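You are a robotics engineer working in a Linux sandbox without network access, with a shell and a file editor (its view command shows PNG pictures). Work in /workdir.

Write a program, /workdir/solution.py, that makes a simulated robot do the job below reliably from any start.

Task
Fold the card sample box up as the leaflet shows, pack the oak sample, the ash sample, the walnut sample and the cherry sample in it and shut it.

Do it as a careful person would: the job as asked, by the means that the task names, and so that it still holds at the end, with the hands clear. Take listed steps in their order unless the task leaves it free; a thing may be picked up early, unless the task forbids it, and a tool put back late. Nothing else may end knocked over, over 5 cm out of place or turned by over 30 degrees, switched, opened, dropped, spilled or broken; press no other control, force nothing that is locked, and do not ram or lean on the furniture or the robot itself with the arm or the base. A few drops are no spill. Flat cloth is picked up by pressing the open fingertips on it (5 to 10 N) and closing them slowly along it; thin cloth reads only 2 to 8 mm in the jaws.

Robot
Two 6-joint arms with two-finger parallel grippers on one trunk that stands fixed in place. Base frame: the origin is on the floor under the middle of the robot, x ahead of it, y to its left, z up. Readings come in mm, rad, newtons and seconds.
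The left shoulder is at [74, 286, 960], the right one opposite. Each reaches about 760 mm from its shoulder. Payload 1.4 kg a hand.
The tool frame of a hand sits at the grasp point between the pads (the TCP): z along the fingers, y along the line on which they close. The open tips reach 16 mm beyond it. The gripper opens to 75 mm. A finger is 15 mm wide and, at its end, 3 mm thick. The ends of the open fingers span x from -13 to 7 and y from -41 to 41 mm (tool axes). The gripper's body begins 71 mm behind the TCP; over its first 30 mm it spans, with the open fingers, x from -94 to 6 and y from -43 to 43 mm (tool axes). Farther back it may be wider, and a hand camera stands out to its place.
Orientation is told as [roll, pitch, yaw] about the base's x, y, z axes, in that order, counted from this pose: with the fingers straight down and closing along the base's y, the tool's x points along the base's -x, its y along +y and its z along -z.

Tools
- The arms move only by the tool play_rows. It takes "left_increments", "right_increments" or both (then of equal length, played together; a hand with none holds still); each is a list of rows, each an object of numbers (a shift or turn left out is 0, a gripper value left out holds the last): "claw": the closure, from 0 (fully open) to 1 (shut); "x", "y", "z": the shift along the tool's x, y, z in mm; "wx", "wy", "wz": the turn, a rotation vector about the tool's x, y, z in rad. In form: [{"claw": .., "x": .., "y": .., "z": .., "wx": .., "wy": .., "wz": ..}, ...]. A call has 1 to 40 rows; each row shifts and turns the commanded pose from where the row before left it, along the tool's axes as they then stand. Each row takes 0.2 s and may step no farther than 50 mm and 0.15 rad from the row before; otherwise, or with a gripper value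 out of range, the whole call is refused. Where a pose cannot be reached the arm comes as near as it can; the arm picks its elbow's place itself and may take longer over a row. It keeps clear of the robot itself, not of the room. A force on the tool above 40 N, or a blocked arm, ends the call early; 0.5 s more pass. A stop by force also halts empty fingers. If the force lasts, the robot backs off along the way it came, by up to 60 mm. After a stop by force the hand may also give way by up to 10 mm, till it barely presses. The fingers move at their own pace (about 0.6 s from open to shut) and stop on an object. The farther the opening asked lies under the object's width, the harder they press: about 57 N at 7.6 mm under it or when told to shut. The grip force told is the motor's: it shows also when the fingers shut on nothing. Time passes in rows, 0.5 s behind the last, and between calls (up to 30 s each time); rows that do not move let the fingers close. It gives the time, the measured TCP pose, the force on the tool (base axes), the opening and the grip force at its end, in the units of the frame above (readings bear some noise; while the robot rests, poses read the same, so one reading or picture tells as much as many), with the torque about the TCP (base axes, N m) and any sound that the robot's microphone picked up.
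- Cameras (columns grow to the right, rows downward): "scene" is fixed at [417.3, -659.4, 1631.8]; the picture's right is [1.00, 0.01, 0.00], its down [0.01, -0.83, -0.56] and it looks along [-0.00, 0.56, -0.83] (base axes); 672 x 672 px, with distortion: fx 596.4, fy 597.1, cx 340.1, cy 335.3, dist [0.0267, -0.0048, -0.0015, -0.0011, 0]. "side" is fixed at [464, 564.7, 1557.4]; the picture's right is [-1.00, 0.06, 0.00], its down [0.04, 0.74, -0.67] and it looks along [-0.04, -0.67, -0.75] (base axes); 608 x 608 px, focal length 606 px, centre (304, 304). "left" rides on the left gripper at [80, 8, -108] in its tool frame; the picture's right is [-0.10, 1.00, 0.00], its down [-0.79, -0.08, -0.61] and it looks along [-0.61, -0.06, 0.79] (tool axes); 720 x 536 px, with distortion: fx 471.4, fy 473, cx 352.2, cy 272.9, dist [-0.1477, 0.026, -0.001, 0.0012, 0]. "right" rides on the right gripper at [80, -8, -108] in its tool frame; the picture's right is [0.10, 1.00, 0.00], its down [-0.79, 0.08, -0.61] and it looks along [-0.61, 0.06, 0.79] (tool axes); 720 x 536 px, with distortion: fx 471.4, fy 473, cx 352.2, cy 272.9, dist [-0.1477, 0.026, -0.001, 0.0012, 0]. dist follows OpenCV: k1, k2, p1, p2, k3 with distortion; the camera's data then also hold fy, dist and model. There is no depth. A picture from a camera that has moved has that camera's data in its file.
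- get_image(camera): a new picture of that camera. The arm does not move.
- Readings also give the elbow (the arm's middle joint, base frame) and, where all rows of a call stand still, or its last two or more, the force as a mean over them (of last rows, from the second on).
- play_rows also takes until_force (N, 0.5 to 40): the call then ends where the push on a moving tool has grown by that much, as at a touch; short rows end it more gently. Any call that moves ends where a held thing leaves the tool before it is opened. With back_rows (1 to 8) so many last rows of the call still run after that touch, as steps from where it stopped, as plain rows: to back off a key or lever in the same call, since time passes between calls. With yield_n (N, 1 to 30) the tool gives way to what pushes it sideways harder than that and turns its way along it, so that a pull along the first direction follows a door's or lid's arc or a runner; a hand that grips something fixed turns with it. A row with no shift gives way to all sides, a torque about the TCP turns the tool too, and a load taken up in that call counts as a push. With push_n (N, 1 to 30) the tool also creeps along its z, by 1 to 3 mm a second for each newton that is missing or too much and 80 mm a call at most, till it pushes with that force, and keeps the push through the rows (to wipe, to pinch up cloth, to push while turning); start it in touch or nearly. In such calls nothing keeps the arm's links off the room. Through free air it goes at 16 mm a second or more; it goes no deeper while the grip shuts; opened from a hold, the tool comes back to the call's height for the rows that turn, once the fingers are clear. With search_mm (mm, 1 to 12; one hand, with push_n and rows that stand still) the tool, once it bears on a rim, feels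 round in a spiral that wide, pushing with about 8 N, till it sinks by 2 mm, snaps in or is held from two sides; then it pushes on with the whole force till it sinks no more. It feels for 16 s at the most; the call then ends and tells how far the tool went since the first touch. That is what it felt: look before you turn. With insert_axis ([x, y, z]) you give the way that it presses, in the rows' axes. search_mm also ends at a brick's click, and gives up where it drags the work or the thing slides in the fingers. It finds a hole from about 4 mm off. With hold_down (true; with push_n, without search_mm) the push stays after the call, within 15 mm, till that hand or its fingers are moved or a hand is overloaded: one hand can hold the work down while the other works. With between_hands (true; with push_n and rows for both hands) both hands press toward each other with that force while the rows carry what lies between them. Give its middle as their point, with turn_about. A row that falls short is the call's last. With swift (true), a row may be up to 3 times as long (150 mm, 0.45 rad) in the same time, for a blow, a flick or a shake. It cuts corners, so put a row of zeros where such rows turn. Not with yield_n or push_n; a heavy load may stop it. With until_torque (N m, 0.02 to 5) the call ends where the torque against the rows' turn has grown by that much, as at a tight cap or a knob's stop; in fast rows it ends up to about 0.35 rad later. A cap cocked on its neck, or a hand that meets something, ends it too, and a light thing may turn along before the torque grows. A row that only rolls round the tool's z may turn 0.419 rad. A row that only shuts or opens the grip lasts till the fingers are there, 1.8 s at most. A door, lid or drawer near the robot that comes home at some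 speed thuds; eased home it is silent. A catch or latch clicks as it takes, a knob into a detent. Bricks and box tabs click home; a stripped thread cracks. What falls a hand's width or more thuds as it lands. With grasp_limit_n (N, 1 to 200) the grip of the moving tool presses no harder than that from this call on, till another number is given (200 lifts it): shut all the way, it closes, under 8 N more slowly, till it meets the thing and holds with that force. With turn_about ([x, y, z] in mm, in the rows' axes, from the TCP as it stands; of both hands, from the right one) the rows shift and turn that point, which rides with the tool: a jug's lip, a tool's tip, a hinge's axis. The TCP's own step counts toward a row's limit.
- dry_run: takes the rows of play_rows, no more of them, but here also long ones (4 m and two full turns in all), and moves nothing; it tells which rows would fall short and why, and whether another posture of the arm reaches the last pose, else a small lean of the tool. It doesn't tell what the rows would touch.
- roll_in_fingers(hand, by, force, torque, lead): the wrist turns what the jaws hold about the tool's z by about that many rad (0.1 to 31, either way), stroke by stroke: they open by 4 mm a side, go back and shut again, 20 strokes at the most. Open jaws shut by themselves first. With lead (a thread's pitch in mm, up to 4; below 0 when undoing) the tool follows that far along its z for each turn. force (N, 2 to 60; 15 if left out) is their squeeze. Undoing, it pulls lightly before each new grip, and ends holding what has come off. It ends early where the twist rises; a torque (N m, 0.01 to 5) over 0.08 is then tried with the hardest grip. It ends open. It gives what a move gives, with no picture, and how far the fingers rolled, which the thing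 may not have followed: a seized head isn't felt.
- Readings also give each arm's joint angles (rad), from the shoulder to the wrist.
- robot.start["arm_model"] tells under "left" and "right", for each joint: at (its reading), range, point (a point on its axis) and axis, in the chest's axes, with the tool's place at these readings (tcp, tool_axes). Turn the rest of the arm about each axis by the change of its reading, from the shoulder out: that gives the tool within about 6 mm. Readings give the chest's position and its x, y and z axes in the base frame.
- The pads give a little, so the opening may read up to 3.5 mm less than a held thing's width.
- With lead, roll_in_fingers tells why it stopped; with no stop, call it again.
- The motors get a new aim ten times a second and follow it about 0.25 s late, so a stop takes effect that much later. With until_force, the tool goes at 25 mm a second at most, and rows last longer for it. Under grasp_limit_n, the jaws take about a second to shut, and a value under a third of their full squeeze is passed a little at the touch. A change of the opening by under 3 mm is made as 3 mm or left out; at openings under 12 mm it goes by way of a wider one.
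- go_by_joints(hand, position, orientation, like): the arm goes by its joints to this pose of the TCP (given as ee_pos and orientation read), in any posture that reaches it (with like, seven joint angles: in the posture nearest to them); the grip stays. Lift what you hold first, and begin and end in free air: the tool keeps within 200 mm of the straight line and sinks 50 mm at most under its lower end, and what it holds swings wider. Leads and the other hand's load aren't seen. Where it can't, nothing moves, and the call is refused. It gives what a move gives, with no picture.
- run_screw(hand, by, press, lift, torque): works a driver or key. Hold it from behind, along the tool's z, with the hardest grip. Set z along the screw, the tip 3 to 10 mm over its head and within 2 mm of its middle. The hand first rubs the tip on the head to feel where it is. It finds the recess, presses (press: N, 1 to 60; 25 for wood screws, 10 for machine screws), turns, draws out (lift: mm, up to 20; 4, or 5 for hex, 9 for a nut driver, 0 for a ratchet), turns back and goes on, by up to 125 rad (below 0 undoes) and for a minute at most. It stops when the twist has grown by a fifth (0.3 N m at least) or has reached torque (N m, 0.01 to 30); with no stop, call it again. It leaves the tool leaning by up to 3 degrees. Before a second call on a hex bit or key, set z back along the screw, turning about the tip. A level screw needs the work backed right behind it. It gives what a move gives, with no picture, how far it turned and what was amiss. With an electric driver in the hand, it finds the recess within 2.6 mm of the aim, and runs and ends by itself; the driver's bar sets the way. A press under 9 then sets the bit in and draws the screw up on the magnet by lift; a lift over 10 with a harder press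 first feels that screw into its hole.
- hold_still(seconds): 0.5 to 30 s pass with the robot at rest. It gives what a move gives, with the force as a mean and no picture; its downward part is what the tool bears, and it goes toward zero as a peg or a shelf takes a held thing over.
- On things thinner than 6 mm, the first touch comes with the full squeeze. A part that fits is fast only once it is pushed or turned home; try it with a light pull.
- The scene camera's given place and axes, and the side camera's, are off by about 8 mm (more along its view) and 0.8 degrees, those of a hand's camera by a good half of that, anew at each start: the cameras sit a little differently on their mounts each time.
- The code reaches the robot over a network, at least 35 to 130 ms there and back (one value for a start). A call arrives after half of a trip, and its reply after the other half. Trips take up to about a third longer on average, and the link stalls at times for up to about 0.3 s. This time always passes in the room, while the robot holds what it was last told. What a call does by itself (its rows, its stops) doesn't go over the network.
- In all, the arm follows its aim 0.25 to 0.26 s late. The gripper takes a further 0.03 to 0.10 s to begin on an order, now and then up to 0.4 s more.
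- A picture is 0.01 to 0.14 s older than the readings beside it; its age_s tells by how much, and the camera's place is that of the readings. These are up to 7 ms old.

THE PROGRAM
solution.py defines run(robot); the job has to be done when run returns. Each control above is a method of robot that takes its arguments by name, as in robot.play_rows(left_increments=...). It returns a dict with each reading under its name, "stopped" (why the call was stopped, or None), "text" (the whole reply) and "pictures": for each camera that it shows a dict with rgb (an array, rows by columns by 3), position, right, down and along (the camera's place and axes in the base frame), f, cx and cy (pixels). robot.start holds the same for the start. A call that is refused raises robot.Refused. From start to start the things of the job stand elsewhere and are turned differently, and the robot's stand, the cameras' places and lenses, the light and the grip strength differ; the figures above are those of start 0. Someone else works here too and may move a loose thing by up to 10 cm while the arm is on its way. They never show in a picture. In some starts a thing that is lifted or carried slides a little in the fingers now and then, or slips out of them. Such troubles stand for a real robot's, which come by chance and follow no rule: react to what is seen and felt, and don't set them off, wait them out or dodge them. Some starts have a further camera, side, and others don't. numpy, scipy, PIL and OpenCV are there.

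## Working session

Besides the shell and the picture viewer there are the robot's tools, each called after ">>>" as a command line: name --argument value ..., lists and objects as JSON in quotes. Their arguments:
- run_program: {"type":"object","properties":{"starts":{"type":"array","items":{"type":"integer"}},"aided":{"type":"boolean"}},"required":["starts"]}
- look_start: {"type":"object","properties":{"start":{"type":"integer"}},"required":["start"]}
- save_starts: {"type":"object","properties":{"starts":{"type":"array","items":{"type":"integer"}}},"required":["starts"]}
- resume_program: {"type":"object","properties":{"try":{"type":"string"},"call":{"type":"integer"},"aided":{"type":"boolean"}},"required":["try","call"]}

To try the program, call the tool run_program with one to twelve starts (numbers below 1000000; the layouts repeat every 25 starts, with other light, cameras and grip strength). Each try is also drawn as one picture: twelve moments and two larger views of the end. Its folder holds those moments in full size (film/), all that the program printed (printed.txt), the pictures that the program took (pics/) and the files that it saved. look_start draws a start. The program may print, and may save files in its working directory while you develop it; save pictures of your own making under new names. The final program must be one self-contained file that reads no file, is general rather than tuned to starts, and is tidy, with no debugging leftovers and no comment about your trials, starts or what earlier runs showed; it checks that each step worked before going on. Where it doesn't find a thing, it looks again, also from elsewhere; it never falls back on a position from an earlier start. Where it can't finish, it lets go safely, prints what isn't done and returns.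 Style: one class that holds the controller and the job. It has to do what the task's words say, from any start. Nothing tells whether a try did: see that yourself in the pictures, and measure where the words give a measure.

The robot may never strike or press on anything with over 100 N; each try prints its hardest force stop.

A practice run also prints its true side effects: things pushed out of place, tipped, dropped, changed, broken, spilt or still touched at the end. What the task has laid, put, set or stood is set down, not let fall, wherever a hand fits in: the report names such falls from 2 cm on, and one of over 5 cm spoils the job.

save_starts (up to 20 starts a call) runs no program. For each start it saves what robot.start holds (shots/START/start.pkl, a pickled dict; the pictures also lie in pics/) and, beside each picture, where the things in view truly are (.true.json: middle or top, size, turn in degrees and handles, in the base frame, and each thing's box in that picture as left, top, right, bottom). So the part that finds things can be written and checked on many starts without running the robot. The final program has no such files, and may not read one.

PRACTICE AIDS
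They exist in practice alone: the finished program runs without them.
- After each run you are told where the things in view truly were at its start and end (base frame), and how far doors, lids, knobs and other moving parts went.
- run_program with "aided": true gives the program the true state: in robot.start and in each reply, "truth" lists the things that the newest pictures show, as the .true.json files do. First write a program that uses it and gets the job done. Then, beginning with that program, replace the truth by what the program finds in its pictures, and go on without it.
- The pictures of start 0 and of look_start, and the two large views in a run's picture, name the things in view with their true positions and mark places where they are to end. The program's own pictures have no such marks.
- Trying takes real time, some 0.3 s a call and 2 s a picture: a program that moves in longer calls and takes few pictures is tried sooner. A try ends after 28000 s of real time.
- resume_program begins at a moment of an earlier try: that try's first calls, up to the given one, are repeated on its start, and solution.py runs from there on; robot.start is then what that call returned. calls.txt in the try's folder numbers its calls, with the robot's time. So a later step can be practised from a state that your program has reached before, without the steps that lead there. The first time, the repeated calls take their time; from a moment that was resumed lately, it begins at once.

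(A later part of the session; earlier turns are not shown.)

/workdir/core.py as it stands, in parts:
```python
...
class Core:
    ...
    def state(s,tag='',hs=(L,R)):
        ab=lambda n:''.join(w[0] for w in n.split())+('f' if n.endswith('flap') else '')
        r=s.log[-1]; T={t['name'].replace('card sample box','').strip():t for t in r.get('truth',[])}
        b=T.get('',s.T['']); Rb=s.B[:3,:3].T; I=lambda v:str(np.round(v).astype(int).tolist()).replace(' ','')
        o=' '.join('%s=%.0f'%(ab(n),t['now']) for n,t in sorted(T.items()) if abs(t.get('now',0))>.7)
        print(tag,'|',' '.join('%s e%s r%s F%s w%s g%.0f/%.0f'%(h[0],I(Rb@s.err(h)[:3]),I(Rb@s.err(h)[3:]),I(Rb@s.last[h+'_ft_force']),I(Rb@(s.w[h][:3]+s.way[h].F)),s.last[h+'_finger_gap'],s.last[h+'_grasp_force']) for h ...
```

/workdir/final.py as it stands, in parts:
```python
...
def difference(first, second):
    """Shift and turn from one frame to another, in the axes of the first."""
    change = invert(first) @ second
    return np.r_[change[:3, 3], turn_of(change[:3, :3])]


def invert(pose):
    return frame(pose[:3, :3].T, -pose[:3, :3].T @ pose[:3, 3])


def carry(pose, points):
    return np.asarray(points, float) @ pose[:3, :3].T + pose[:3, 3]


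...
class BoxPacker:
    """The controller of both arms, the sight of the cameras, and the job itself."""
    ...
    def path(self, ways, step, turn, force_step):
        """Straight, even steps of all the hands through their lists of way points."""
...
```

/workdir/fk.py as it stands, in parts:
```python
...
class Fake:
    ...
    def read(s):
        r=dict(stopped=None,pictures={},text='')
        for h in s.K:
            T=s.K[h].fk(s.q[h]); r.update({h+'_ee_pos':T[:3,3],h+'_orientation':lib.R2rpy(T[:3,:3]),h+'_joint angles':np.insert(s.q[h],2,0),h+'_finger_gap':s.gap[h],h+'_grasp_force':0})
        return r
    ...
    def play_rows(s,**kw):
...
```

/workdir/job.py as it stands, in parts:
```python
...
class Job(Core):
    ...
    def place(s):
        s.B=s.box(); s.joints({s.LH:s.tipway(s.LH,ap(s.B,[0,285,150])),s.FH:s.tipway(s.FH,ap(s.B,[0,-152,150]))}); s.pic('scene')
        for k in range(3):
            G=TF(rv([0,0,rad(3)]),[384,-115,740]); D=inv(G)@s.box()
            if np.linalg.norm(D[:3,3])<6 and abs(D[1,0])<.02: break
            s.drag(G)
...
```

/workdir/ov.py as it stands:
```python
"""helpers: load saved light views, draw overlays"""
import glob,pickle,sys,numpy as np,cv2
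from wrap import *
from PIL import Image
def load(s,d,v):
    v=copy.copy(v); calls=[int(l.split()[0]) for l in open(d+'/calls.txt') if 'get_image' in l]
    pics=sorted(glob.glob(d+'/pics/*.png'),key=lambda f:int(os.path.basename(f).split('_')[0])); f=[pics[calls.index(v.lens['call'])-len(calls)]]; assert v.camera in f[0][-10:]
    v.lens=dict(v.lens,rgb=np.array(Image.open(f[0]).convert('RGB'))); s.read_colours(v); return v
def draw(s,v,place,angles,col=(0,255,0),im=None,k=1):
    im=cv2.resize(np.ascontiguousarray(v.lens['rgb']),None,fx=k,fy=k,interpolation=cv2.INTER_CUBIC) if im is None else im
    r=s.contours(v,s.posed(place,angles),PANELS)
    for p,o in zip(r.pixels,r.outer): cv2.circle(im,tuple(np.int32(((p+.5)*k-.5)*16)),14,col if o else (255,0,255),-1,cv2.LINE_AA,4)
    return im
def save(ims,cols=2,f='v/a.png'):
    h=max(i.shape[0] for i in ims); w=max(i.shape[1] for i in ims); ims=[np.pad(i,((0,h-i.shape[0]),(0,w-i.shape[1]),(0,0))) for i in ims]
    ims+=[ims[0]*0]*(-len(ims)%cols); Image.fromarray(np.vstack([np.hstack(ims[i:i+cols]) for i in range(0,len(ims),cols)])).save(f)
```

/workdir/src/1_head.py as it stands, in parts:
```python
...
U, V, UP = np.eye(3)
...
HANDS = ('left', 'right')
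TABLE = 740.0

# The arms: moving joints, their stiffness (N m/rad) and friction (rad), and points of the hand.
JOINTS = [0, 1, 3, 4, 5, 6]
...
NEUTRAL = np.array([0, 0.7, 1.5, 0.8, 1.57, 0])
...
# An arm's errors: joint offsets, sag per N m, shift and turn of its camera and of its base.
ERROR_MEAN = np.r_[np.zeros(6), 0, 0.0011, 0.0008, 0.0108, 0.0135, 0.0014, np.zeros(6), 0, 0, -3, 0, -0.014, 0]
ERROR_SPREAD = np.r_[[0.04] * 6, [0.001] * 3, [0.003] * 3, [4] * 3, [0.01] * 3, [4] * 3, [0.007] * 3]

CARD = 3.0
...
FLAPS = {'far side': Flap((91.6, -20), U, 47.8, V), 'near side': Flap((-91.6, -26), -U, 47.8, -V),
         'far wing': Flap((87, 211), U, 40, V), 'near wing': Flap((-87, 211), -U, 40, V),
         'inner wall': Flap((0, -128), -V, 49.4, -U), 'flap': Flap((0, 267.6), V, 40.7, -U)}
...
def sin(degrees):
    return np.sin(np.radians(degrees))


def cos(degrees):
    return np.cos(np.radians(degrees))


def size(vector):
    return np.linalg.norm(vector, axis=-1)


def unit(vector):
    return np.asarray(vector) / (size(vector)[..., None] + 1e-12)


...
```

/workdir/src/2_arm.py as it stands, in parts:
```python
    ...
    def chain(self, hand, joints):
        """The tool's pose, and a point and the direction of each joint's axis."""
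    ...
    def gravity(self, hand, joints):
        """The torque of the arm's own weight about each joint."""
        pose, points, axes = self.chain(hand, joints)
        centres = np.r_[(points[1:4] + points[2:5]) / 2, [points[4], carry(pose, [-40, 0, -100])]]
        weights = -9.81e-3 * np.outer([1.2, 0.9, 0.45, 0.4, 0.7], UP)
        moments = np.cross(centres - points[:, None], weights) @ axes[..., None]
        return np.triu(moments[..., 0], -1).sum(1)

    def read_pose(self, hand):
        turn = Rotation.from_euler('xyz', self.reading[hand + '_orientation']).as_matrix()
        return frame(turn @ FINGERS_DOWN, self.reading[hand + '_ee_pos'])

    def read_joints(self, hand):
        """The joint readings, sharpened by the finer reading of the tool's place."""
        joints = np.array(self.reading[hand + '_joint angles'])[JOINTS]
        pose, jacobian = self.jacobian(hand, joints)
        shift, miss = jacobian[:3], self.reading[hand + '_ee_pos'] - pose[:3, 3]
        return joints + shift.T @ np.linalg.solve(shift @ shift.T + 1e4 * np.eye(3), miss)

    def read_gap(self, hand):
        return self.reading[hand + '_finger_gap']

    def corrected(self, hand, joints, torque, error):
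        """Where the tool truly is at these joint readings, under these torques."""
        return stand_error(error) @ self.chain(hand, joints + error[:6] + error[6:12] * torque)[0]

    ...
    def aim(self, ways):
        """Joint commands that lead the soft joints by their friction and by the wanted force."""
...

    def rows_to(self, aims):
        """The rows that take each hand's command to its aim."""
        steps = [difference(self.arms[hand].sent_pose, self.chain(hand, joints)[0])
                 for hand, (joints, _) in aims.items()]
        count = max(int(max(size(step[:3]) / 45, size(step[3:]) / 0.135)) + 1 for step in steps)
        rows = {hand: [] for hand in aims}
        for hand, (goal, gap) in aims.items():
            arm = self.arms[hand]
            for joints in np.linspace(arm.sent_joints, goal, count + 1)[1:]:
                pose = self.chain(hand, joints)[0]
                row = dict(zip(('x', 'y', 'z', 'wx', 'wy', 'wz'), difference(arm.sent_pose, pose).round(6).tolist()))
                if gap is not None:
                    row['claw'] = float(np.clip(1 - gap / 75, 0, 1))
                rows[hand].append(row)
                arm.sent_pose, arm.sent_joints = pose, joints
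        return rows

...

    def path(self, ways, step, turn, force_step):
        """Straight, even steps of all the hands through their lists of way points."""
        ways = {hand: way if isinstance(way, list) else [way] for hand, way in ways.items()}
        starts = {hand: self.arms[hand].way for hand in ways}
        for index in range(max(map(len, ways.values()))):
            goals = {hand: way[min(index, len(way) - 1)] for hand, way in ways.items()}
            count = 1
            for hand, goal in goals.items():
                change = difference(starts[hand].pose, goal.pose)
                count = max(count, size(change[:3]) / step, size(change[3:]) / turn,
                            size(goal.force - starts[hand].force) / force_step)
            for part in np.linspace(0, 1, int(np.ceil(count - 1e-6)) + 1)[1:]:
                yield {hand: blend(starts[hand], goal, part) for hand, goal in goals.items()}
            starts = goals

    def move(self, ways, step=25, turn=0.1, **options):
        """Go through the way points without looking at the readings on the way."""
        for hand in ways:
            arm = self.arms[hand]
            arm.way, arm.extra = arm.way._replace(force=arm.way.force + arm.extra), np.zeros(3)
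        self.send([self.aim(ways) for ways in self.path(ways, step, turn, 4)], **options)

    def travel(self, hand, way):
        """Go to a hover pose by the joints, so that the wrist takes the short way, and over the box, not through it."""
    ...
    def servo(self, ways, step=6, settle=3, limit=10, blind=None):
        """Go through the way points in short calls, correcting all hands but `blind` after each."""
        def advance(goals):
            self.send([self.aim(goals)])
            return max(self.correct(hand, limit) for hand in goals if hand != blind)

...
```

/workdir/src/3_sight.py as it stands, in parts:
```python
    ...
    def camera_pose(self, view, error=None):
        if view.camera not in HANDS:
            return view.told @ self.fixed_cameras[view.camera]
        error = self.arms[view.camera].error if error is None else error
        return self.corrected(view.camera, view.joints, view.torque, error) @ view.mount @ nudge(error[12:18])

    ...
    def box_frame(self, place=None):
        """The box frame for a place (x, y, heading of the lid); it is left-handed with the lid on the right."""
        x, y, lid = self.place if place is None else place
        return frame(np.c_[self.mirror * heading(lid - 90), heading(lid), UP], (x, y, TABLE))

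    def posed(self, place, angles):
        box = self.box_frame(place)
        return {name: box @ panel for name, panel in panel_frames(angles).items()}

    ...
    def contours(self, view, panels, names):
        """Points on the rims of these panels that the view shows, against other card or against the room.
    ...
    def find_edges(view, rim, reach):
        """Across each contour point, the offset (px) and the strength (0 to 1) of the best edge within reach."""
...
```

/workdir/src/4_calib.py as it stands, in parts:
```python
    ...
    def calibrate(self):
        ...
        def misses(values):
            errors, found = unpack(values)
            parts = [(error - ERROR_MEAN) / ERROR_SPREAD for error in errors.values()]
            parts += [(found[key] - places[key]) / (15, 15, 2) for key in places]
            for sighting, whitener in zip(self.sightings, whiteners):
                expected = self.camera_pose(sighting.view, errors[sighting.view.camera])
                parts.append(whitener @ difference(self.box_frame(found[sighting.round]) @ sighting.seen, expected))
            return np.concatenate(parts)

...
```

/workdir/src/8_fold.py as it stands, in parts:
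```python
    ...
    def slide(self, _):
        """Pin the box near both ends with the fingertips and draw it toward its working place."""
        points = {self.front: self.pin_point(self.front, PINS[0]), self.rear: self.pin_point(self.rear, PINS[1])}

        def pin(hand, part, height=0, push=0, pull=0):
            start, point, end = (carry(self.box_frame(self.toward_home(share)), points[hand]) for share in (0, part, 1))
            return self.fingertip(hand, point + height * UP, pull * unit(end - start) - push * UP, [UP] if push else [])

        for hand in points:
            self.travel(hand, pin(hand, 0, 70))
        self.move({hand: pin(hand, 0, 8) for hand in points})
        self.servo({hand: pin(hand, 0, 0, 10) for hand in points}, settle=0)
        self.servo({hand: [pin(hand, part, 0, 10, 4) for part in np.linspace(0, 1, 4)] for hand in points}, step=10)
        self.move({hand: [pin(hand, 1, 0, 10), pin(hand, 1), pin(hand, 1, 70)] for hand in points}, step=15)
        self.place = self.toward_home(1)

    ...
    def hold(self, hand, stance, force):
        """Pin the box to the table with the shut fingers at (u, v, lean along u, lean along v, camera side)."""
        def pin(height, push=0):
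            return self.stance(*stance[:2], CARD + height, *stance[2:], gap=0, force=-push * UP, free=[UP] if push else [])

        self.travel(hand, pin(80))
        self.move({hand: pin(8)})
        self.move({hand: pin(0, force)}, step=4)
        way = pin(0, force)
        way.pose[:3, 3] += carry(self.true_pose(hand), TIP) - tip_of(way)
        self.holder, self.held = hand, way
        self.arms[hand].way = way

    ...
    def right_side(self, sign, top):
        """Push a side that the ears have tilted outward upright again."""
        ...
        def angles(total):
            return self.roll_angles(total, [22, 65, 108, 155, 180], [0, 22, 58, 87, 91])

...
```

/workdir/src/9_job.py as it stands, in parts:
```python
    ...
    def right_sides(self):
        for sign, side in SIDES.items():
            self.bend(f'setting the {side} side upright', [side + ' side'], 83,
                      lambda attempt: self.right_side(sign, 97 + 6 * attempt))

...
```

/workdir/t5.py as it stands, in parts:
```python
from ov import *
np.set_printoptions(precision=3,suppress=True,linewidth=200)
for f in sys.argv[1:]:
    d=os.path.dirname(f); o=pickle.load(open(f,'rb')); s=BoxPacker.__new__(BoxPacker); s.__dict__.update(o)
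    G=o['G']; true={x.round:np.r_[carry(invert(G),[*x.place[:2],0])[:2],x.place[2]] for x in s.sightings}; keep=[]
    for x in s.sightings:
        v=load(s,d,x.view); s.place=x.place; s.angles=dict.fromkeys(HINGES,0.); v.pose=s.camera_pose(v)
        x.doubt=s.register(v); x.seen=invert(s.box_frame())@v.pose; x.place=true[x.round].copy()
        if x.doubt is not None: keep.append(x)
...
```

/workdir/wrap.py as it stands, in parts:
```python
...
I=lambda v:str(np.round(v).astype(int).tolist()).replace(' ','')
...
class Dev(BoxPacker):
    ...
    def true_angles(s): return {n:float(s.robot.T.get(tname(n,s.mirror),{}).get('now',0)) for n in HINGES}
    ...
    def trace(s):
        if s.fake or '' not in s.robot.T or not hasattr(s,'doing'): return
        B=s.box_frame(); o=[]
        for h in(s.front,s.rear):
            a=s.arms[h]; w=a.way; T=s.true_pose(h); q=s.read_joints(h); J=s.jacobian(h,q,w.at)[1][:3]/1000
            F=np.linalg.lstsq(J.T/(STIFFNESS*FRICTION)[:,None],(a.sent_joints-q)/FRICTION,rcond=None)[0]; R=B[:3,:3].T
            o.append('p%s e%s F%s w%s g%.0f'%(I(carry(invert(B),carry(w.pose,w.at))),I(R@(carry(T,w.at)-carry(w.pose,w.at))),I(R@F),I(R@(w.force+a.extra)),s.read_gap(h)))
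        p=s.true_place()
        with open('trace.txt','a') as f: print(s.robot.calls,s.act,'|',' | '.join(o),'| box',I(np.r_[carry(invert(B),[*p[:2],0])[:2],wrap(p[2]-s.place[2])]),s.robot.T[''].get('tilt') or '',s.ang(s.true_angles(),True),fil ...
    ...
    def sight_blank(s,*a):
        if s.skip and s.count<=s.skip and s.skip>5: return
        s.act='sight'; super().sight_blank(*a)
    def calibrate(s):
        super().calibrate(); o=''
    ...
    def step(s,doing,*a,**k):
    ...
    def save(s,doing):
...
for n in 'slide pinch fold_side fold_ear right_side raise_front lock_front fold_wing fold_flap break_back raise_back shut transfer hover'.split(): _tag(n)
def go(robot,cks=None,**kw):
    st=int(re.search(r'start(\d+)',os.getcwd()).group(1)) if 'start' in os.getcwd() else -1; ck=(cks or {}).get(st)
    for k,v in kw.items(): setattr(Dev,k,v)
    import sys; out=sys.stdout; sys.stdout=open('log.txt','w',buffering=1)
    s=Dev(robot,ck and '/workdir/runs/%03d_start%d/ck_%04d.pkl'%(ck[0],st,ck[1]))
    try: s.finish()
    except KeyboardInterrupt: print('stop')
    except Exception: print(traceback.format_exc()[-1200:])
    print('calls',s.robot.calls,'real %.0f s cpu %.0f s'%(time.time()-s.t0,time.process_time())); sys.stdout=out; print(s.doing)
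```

```bash
cd /workdir && cat > t8.py <<'E'
from ov import *
np.set_printoptions(precision=2,suppress=True,linewidth=200)
f,h='runs/058_start23/ck_0328.pkl','left'
d=os.path.dirname(f); o=pickle.load(open(f,'rb')); s=BoxPacker.__new__(BoxPacker); s.__dict__.update(o); G=o['G']
X=[x for x in s.sightings if x.view.camera==h][-9:]; V0=[load(s,d,x.view) for x in X]; s.angles=dict.fromkeys(HINGES,0.); print({k:v for k,v in V0[0].lens.items() if k!='rgb'})
B=s.box_frame(np.r_[carry(invert(G),[*X[0].place[:2],0])[:2],X[0].place[2]])
for k in(.96,.98,1,1.02,1.04):
    R=[];P=[]
    for x,v0 in zip(X,V0):
        v=copy.copy(v0); v.lens=dict(v.lens,f=v.lens['f']*k,fy=v.lens['fy']*k); s.place=x.place; v.pose=s.box_frame()@x.seen
        s.fit([v],(12,8,5,3,2,2),[1e-3]*3,lambda _:[12]*3+[.04]*3); rim=s.contours(v,s.posed(x.place,{}),PANELS); off,st=s.find_edges(v,rim,3)
        R.append(np.mean(np.minimum(abs(off[(st>.3)&rim.outer]),1.5))); P.append((v,B@invert(s.box_frame())@v.pose))
    sp=np.r_[ERROR_SPREAD[:18],[15]*3,[.01]*3]; z0=ERROR_MEAN
    res=lambda z:np.array([difference(T,s.camera_pose(v,z)) for v,T in P])
    r=least_squares(lambda z:np.r_[(res(z)/([1]*3+[.003]*3)).ravel(),(z-z0)/sp],z0,x_scale=sp,ftol=1e-4)
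    print(k,np.array(R),'%.3f'%np.mean(R),'cost %.0f'%r.cost)
E
python3 t8.py
```

```text
{'position': array([424.2, 187.2, 867.4]), 'right': array([ 0.88,  0.43, -0.2 ]), 'down': array([ 0.35, -0.31,  0.88]), 'along': array([ 0.32, -0.85, -0.43]), 'f': 471.4, 'cx': 352.2, 'cy': 272.9, 'fy': 473.0, 'dist': array([-0.15,  0.03, -0.  ,  0.  ,  0.  ]), 'model': 'radial', 'age_s': 0.033, 'call': 216}
0.96 [0.6  0.36 0.48 0.52 0.52 0.59 0.4  0.63 0.45] 0.505 cost 187
0.98 [0.53 0.27 0.44 0.48 0.42 0.53 0.3  0.61 0.4 ] 0.444 cost 133
1 [0.42 0.26 0.42 0.4  0.35 0.4  0.27 0.56 0.38] 0.384 cost 112
1.02 [0.56 0.35 0.42 0.5  0.4  0.46 0.28 0.64 0.37] 0.443 cost 119
1.04 [0.53 0.46 0.42 0.62 0.49 0.59 0.36 0.67 0.42] 0.507 cost 224
```

```bash
cd /workdir && grep -h " bent " runs/03[89]_*/printed.txt runs/04[01]_*/printed.txt | cut -c1-210 | head -24
```

```text
 bent | l e[0,0,0] F[-1.6,1.7,-17.8] w[-1,0,-20] g0 | r e[0,0,0] F[0.3,0.6,-0.3] w[0,0,0] g75 | box [0,0,1] 1  
 bent | l e[0,1,1] F[2.0,-2.7,-21.4] w[1,-1,-20] g0 | r e[2,0,0] F[-0.1,-0.1,0.6] w[0,0,1] g75 | box [0,1,1] 1  
 bent 66/14 65/13 64/15 62/10 37/0 0/0 | r e[-19,-5,-12] F[-2.7,-1.4,-20.5] w[0,0,-27] g0 | box [3,-1,1] 3  rs=10
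 bent 63/13 63/13 62/13 61/14 60/13 49/8 | r e[-12,-3,-1] F[-1.0,-0.5,-26.1] w[0,0,-27] g49 | box [0,0,1] 3  ls=38
 bent 67/15 67/15 66/15 65/14 62/9 54/9 46/13 46/12 41/14 | r e[-5,-17,-2] F[-1.0,4.2,-21.8] w[0,0,-27] g41 | box [1,-1,2] 3  iw=51 ls=16 rs=10 wt=2
 bent 67/13 67/14 66/13 65/13 62/8 40/7 37/15 | l e[18,-4,-4] F[-5.8,-0.8,-18.1] w[0,0,-27] g37 | box [0,-1,2] 3  iw=22 rlw=34
 bent 64/13 64/14 63/14 62/13 61/12 57/9 46/8 | l e[-9,4,-2] F[0.5,0.3,-26.5] w[0,0,-27] g46 | box [0,0,2] 4  iw=22 llw=44 rlw=16
 bent 66/14 65/12 64/14 63/15 58/11 51/9 42/8 | l e[-5,13,-3] F[0.1,-0.9,-25.3] w[0,0,-27] g42 | box [0,2,2] 4  iw=22 lff=40 llw=20 rlw=16
 bent | l e[1,-1,1] F[-0.6,1.0,-15.1] w[0,0,-17] g0 | r e[-2,1,0] F[-1.1,-0.1,-4.7] w[-1,0,-5] g75 | box [-4,-3,1] 2  iw=22 ls=16 rs=134
 bent | l e[0,1,-1] F[-1.2,0.9,-17.3] w[-1,0,-17] g0 | r e[5,2,0] F[1.6,-1.3,1.9] w[2,-1,-1] g75 | box [7,1,1] 6  iw=22 ls=133 rs=74
```

```bash
cd /workdir && awk -F'|' '$1+0>=350 && $1+0<=356' runs/058_start0/trace.txt | cut -c1-150; grep -B3 -A3 "pinch" runs/058_start23/trace.txt | awk -F'|' '$1+0>=261 && $1+0<=264' | cut -c1-150
```

```text
351 slide | p[0,-40,73] e[-3,-1,0] F[1,0,3] w[0,0,0] g0 | p[-57,288,180] e[0,0,-1] F[0,0,1] w[0,0,0] g0 | box [0,0,0]  wt=2 iw=20 fs=11 ns=10
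352 slide | p[0,-40,73] e[-2,0,0] F[1,0,2] w[0,0,0] g0 | p[0,285,73] e[-1,1,0] F[1,0,-1] w[0,0,0] g0 | box [0,0,0]  wt=2 iw=20 fs=11 Fw=10 ns=10
353 slide | p[0,-40,11] e[-1,0,1] F[0,0,-2] w[0,0,0] g0 | p[0,285,11] e[1,1,0] F[0,0,-4] w[0,0,0] g0 | box [0,0,0]  wt=2 iw=20 fs=11 Fw=10 ns=10
354 slide | p[0,-40,7] e[-4,-1,-5] F[0,0,-6] w[0,0,-5] g0 | p[0,285,7] e[-2,1,-4] F[0,1,-6] w[0,0,-5] g0 | box [0,0,0]  wt=2 iw=20 fs=11 Fw=10 ns=10
355 slide | p[-4,-41,2] e[0,0,0] F[0,0,0] w[0,0,0] g0 | p[-1,286,103] e[-3,0,-3] F[0,0,6] w[0,0,0] g0 | box [0,0,0]  wt=2 iw=20 fs=11 ns=10
356 slide | p[-5,-41,102] e[-1,-1,-3] F[0,0,4] w[0,0,0] g0 | p[-1,286,103] e[-3,0,-3] F[0,0,6] w[0,0,0] g0 | box [0,0,0]  wt=2 iw=20 fs=11 Fw=10 ns=10
261 pinch | p[72,-20,63] e[3,2,0] F[0,0,-2] w[0,0,0] g75 | p[-45,291,180] e[-1,-3,-3] F[0,0,0] w[0,0,0] g0 | box [0,0,0]  fs=5
262 pinch | p[72,-20,11] e[-1,2,1] F[0,0,-2] w[0,0,0] g75 | p[-45,291,180] e[-1,-3,-3] F[0,0,0] w[0,0,0] g0 | box [0,0,0]  fs=5
263 pinch | p[110,-20,1] e[-4,0,2] F[1,1,-14] w[0,0,-10] g75 | p[-45,291,180] e[-1,-3,-3] F[0,0,1] w[0,0,0] g0 | box [0,0,0]  fs=5
264 pinch | p[109,-21,101] e[-3,-2,-5] F[-1,-1,6] w[0,0,0] g75 | p[-46,288,177] e[0,0,0] F[0,0,0] w[0,0,0] g0 | box [-2,0,0]  fs=5
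```

```bash
cd /workdir && python3 - <<'E'
s=open('src/2_arm.py').read()
old=s[s.index("    def rows_to"):s.index("    def path(")]
new='''    def rows_to(self, aims, pace):
        """The rows that take each hand's command to its aim, by no more than `pace` each."""
        steps = [difference(self.arms[hand].sent_pose, self.chain(hand, joints)[0])
                 for hand, (joints, _) in aims.items()]
        count = max(int(max(size(step[:3]) / pace, size(step[3:]) / 0.135)) + 1 for step in steps)
        rows = {hand: [] for hand in aims}
        for hand, (goal, gap) in aims.items():
            arm = self.arms[hand]
            for joints in np.linspace(arm.sent_joints, goal, count + 1)[1:]:
                pose = self.chain(hand, joints)[0]
                row = dict(zip(('x', 'y', 'z', 'wx', 'wy', 'wz'), difference(arm.sent_pose, pose).round(6).tolist()))
                if gap is not None:
                    row['claw'] = float(np.clip(1 - gap / 75, 0, 1))
                rows[hand].append(row)
                arm.sent_pose, arm.sent_joints = pose, joints
        return rows

    def send(self, plan, pace=45, **options):
        """Play a list of aims.  Card that slides out of the jaws is no reason to stop; all else is."""
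        parts = [self.rows_to(aims, pace) for aims in plan]
        origins = [index for index, part in enumerate(parts) for _ in next(iter(part.values()))]
        for first in range(0, len(origins), 40):
            rows = {hand + '_increments': [row for part in parts for row in part[hand]][first:first + 40] for hand in plan[0]}
            self.reading = self.robot.play_rows(**rows, **options)
            stopped = self.reading['stopped'] or next((key for key in self.reading if 'out of reach' in key), '')
            if 'left the tool' in stopped:
                for hand in plan[0]:
                    arm = self.arms[hand]
                    arm.sent_pose, arm.sent_joints = self.read_pose(hand), self.read_joints(hand)
                row = int(re.search(r'row (\\d+)', stopped).group(1))
                self.send(plan[origins[first + row - 1]:], pace, **options)
                return
            if stopped:
                raise RuntimeError(stopped)

'''
s=s.replace(old,new)
s=s.replace("self.send([self.aim(goals)])","self.send([self.aim(goals)], 10)")
open('src/2_arm.py','w').write(s)

s=open('src/1_head.py').read()
s=s.replace("[4] * 3, [0.01] * 3, [4] * 3, [0.007] * 3]","[4] * 3, [0.01] * 3, [15] * 3, [0.007] * 3]")
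s=s.replace("0, 0.0011, 0.0008, 0.0108, 0.0135, 0.0014, np.zeros(6), 0, 0, -3, 0, -0.014, 0]","0, 0.001, 0.001, 0.012, 0.0155, 0.0015, np.zeros(10), -0.014, 0]")
s=s.replace("TABLE = 740.0\n","TABLE = 740.0\nGENTLY = 3.5\n")
open('src/1_head.py','w').write(s)

s=open('src/4_calib.py').read()
s=s.replace("""            parts += [(found[key] - places[key]) / (15, 15, 2) for key in places]
""","""            parts += [(self.corrected(hand, NEUTRAL, self.gravity(hand, NEUTRAL), errors[hand])
                       - self.chain(hand, NEUTRAL)[0])[:2, 3] / 6 for hand in HANDS]
            parts += [(found[key] - places[key]) / (30, 30, 2) for key in places]
""")
open('src/4_calib.py','w').write(s)

s=open('src/8_fold.py').read()
s=s.replace("""        self.servo({hand: pin(hand, 0, 0, 10) for hand in points}, settle=0)
""","""        self.move({hand: pin(hand, 0, 0, 4) for hand in points}, pace=GENTLY)
        self.servo({hand: pin(hand, 0, 0, 10) for hand in points}, settle=0)
""")
s=s.replace("self.move({hand: pin(0, force)}, step=4)","self.move({hand: [pin(0, 3), pin(0, force)]}, pace=GENTLY)")
open('src/8_fold.py','w').write(s)
s=open('src/9_job.py').read()
s=s.replace("[side + ' side'], 83,\n                      lambda attempt: self.right_side(sign, 97 + 6 * attempt))","[side + ' side'], 79,\n                      lambda attempt: self.right_side(sign, 96 + 3 * attempt))")
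open('src/9_job.py','w').write(s)

s=open('wrap.py').read()
s=s.replace("""        if s.skip and s.count<=s.skip and s.skip>5: return
        s.act='sight'; super().sight_blank(*a)
""","""        if a[0]==6: return super().sight_blank(*a)
        s.count+=1
        if s.count<=s.skip: return
        s.act='sight'; super().sight_blank(*a); s.save('sighted')
""")
s=s.replace("w%s g%.0f'%(","w%s g%.0f/%.0f'%(").replace("I(R@(w.force+a.extra)),s.read_gap(h)))","I(R@(w.force+a.extra)),s.read_gap(h),s.reading[h+'_grasp_force']))")
s=s.replace("def go(robot,cks=None,**kw):","def go(robot,cks=None,cls=None,**kw):").replace("    s=Dev(robot,ck","    Dev.st=st; s=(cls or Dev)(robot,ck")
open('wrap.py','w').write(s)
E
sh build.sh; python3 t5.py runs/058_start23/ck_0328.pkl runs/058_start0/ck_0261.pkl | cut -c1-200
cat > exp.py <<'E'
from wrap import *
VAR={'A':(16,0,27),'B':(16,8,27),'C':(11,8,24),'D':(21,8,27)}
class Exp(Dev):
    n=0
    def pinch(self, hand, name, top):
        self.act='pinch'; key='ABCD'[(self.st+self.n)%4]; self.n+=1; S,L,N=VAR[key]
        hinge, outward, length, side = FLAPS[name]
        behind = 66 - length
        def jaws(angle, gap=None, push=0, order=None, height=0, share=1, lateral=0):
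            span = np.array([behind + length * cos(angle), length * sin(angle) - CARD])
            way = self.way(np.r_[hinge, CARD + height] - behind * outward, outward * span[1] - UP * span[0], side, gap or size(span), -push*UP-max(0,lateral-push*max(0,unit(span)[1]))*outward, pad=-outward)
            return way._replace(gap=order, at=way.at * (1, share, 1))
        self.travel(hand, jaws(0, 75, 0, 75, 60))
        self.move({hand: jaws(0, 75, 0, 75, 8)}, grasp_limit_n=200)
        self.move({hand: [jaws(0, 75, 1, height=-2, share=0), jaws(0, 75, 8, share=0)]}, pace=GENTLY)
        self.move({hand: jaws(0, 75, N, share=0.65)}, pace=8)
        self.move({hand: [jaws(0, None, N, 0, share=0.65)] * 6}, grasp_limit_n=S)
        self.move({hand: jaws(0, None, N, share=0.65, lateral=L)}, pace=5)
        log=['%.0f/%.0f'%(self.read_gap(hand),self.reading[hand+'_grasp_force'])]
        for angle in np.linspace(0, top, top // 4 + 1)[1:]:
            gap=self.read_gap(hand)
            self.move({hand: jaws(angle, None, N, lateral=L)}, turn=0.025)
            log.append('%.0f:%.1f/%.0f'%(self.true_angles()[name],self.read_gap(hand),self.reading[hand+'_grasp_force']))
            if self.read_gap(hand)<gap-7: break
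        print('  P',key,name,'from %.0f'%self.angles[name],' '.join(log))
        self.move({hand: [jaws(angle, None, N, 75)] + [jaws(angle, 75, N, 75)] * 2 + [jaws(angle, 75, 0, 75), jaws(angle, 75, 0, 75, 30), jaws(0, 75, 0, 75, 90)]})
E
cat > solution.py <<'E'
from wrap import go
from exp import Exp
def run(robot): go(robot,cls=Exp)
E
cat fk.py | head -30; timeout 500 python3 fk.py 12 262 0 "folding the far side" | tail -12
```

```text
runs/058_start23/ck_0328.pkl gauge [ 0.257 -1.096 -0.228]
  left off [ 0.006 -0.004 -0.028  0.135 -0.01   0.009] sag [-0.   1.3  1.6 10.7 17.4  1.4] cam [ 5.5 -5.4 -6.9] [ 0.004  0.007 -0.001] base [22.7  5.7 -6.7] [-0.005 -0.009 -0.001]
    res mm [ 2.5  5.2  8.   2.   3.6  1.4  5.1  2.1  3.   2.1  4.9 10.4  2.9] mrad [ 5 11 13  1  6  8  3  3  7  3  5  2  8]
  right off [ 0.009  0.001  0.018  0.022  0.018 -0.04 ] sag [ 0.   0.8  0.8 12.9 17.6  1.9] cam [-3.9  3.9 -4. ] [ 0.001 -0.     0.001] base [12.   0.4 -1.8] [-0.004 -0.018  0.001]
    res mm [1.3 1.5 0.5 0.7 1.5 1.  1.7 0.9 0.5 1.3 2.1 0.2 0.7 0.5 0.8] mrad [3 3 4 2 5 1 6 4 3 1 6 2 3 3 2]
runs/058_start0/ck_0261.pkl gauge [-0.163 -0.877 -0.398]
  left off [-0.017  0.002 -0.008  0.053 -0.042  0.016] sag [ 0.   0.8  1.1 10.8 17.4  1.5] cam [-2.1 -3.3  0.1] [ 0.004 -0.002 -0.   ] base [10.7  2.5 -2.7] [-0.005 -0.013 -0.   ]
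    res mm [1.3 1.5 3.8 0.1 2.5 0.2 1.1 2.5 2.5 1.5 1.3 0.7 1.5 3.2 0.7] mrad [ 1  7 10  3  4  2  2 11  5  3  5  2  3  2  4]
  right off [ 0.003 -0.002  0.013 -0.006  0.012  0.003] sag [-0.   0.9  0.7 13.9 17.4  1.8] cam [-1.   4.6  1.6] [0.002 0.004 0.004] base [ 4.  -0.3 -0.4] [-0.001 -0.015  0.   ]
    res mm [1.9 1.4 1.  1.6 0.5 1.1 1.2 0.9 0.6 1.2 0.7 0.4 0.4 0.9 0.3] mrad [4 2 5 3 3 2 5 5 3 2 3 1 3 3 3]
"""offline dry run of final.py on a layout: reach, row limits, clearances"""
import sys,pickle,lib,model,geo0
from wrap import *
from scipy.spatial import ConvexHull
class Refused(Exception): pass
class Fake:
    Refused=Refused
    def __init__(s,i):
        s.start=pickle.load(open(f'/workdir/shots/{i}/start.pkl','rb')); s.start['truth']=list(geo0.truth(i).values())
        s.K={h:lib.Kin(s.start,h) for h in HANDS}; s.q={h:np.array(s.start[h+'_joint angles'])[JOINTS] for h in s.K}; s.cmd={h:s.K[h].fk(s.q[h]) for h in s.K}; s.gap={h:75. for h in s.K}
    def read(s):
        r=dict(stopped=None,pictures={},text='')
        for h in s.K:
            T=s.K[h].fk(s.q[h]); r.update({h+'_ee_pos':T[:3,3],h+'_orientation':lib.R2rpy(T[:3,:3]),h+'_joint angles':np.insert(s.q[h],2,0),h+'_finger_gap':s.gap[h],h+'_grasp_force':0})
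        return r
    def go_by_joints(s,**k): return s.read()
    def hold_still(s,**k): return s.read()
    def play_rows(s,**kw):
        for h in s.K:
            rows=kw.get(h+'_increments',[]); assert len(rows)<=40
            for w in rows:
                p=[w.get(k,0) for k in 'xyz']; a=[w.get('w'+k,0) for k in 'xyz']
                if size(p)>50 or size(a)>.15: print('   ROW too long',h,size(p),size(a))
                s.cmd[h]=s.cmd[h]@frame(rotation(a),p); s.q[h],e=s.K[h].ik(s.cmd[h],s.q[h])
                if e>2: print('   IK',h,e)
                if 'claw' in w: s.gap[h]=75*(1-w['claw'])
        return s.read()
EDGE={0:240,12:262}
class F(Dev):
    fake=True; worst={}; width=None; k=0; free=False
edge 262 home [387,-115,93] samples err ['[0,0,0]', '[0,0,0]', '[0,0,0]', '[0,0,0]']
   left cherry [485,234,-70] (270, 6) -> [420,450,-157]
creasing the near side {'r plate': (29, 3, 'pinch', '[-110,-26,1]')}
creasing the inner wall {'r table': (2, 1, 'pinch', '[0,-130,24]')}
creasing the near wing {'l plate': (37, 8, 'pinch', '[-97,211,1]')}
12 calls 178 {}
```

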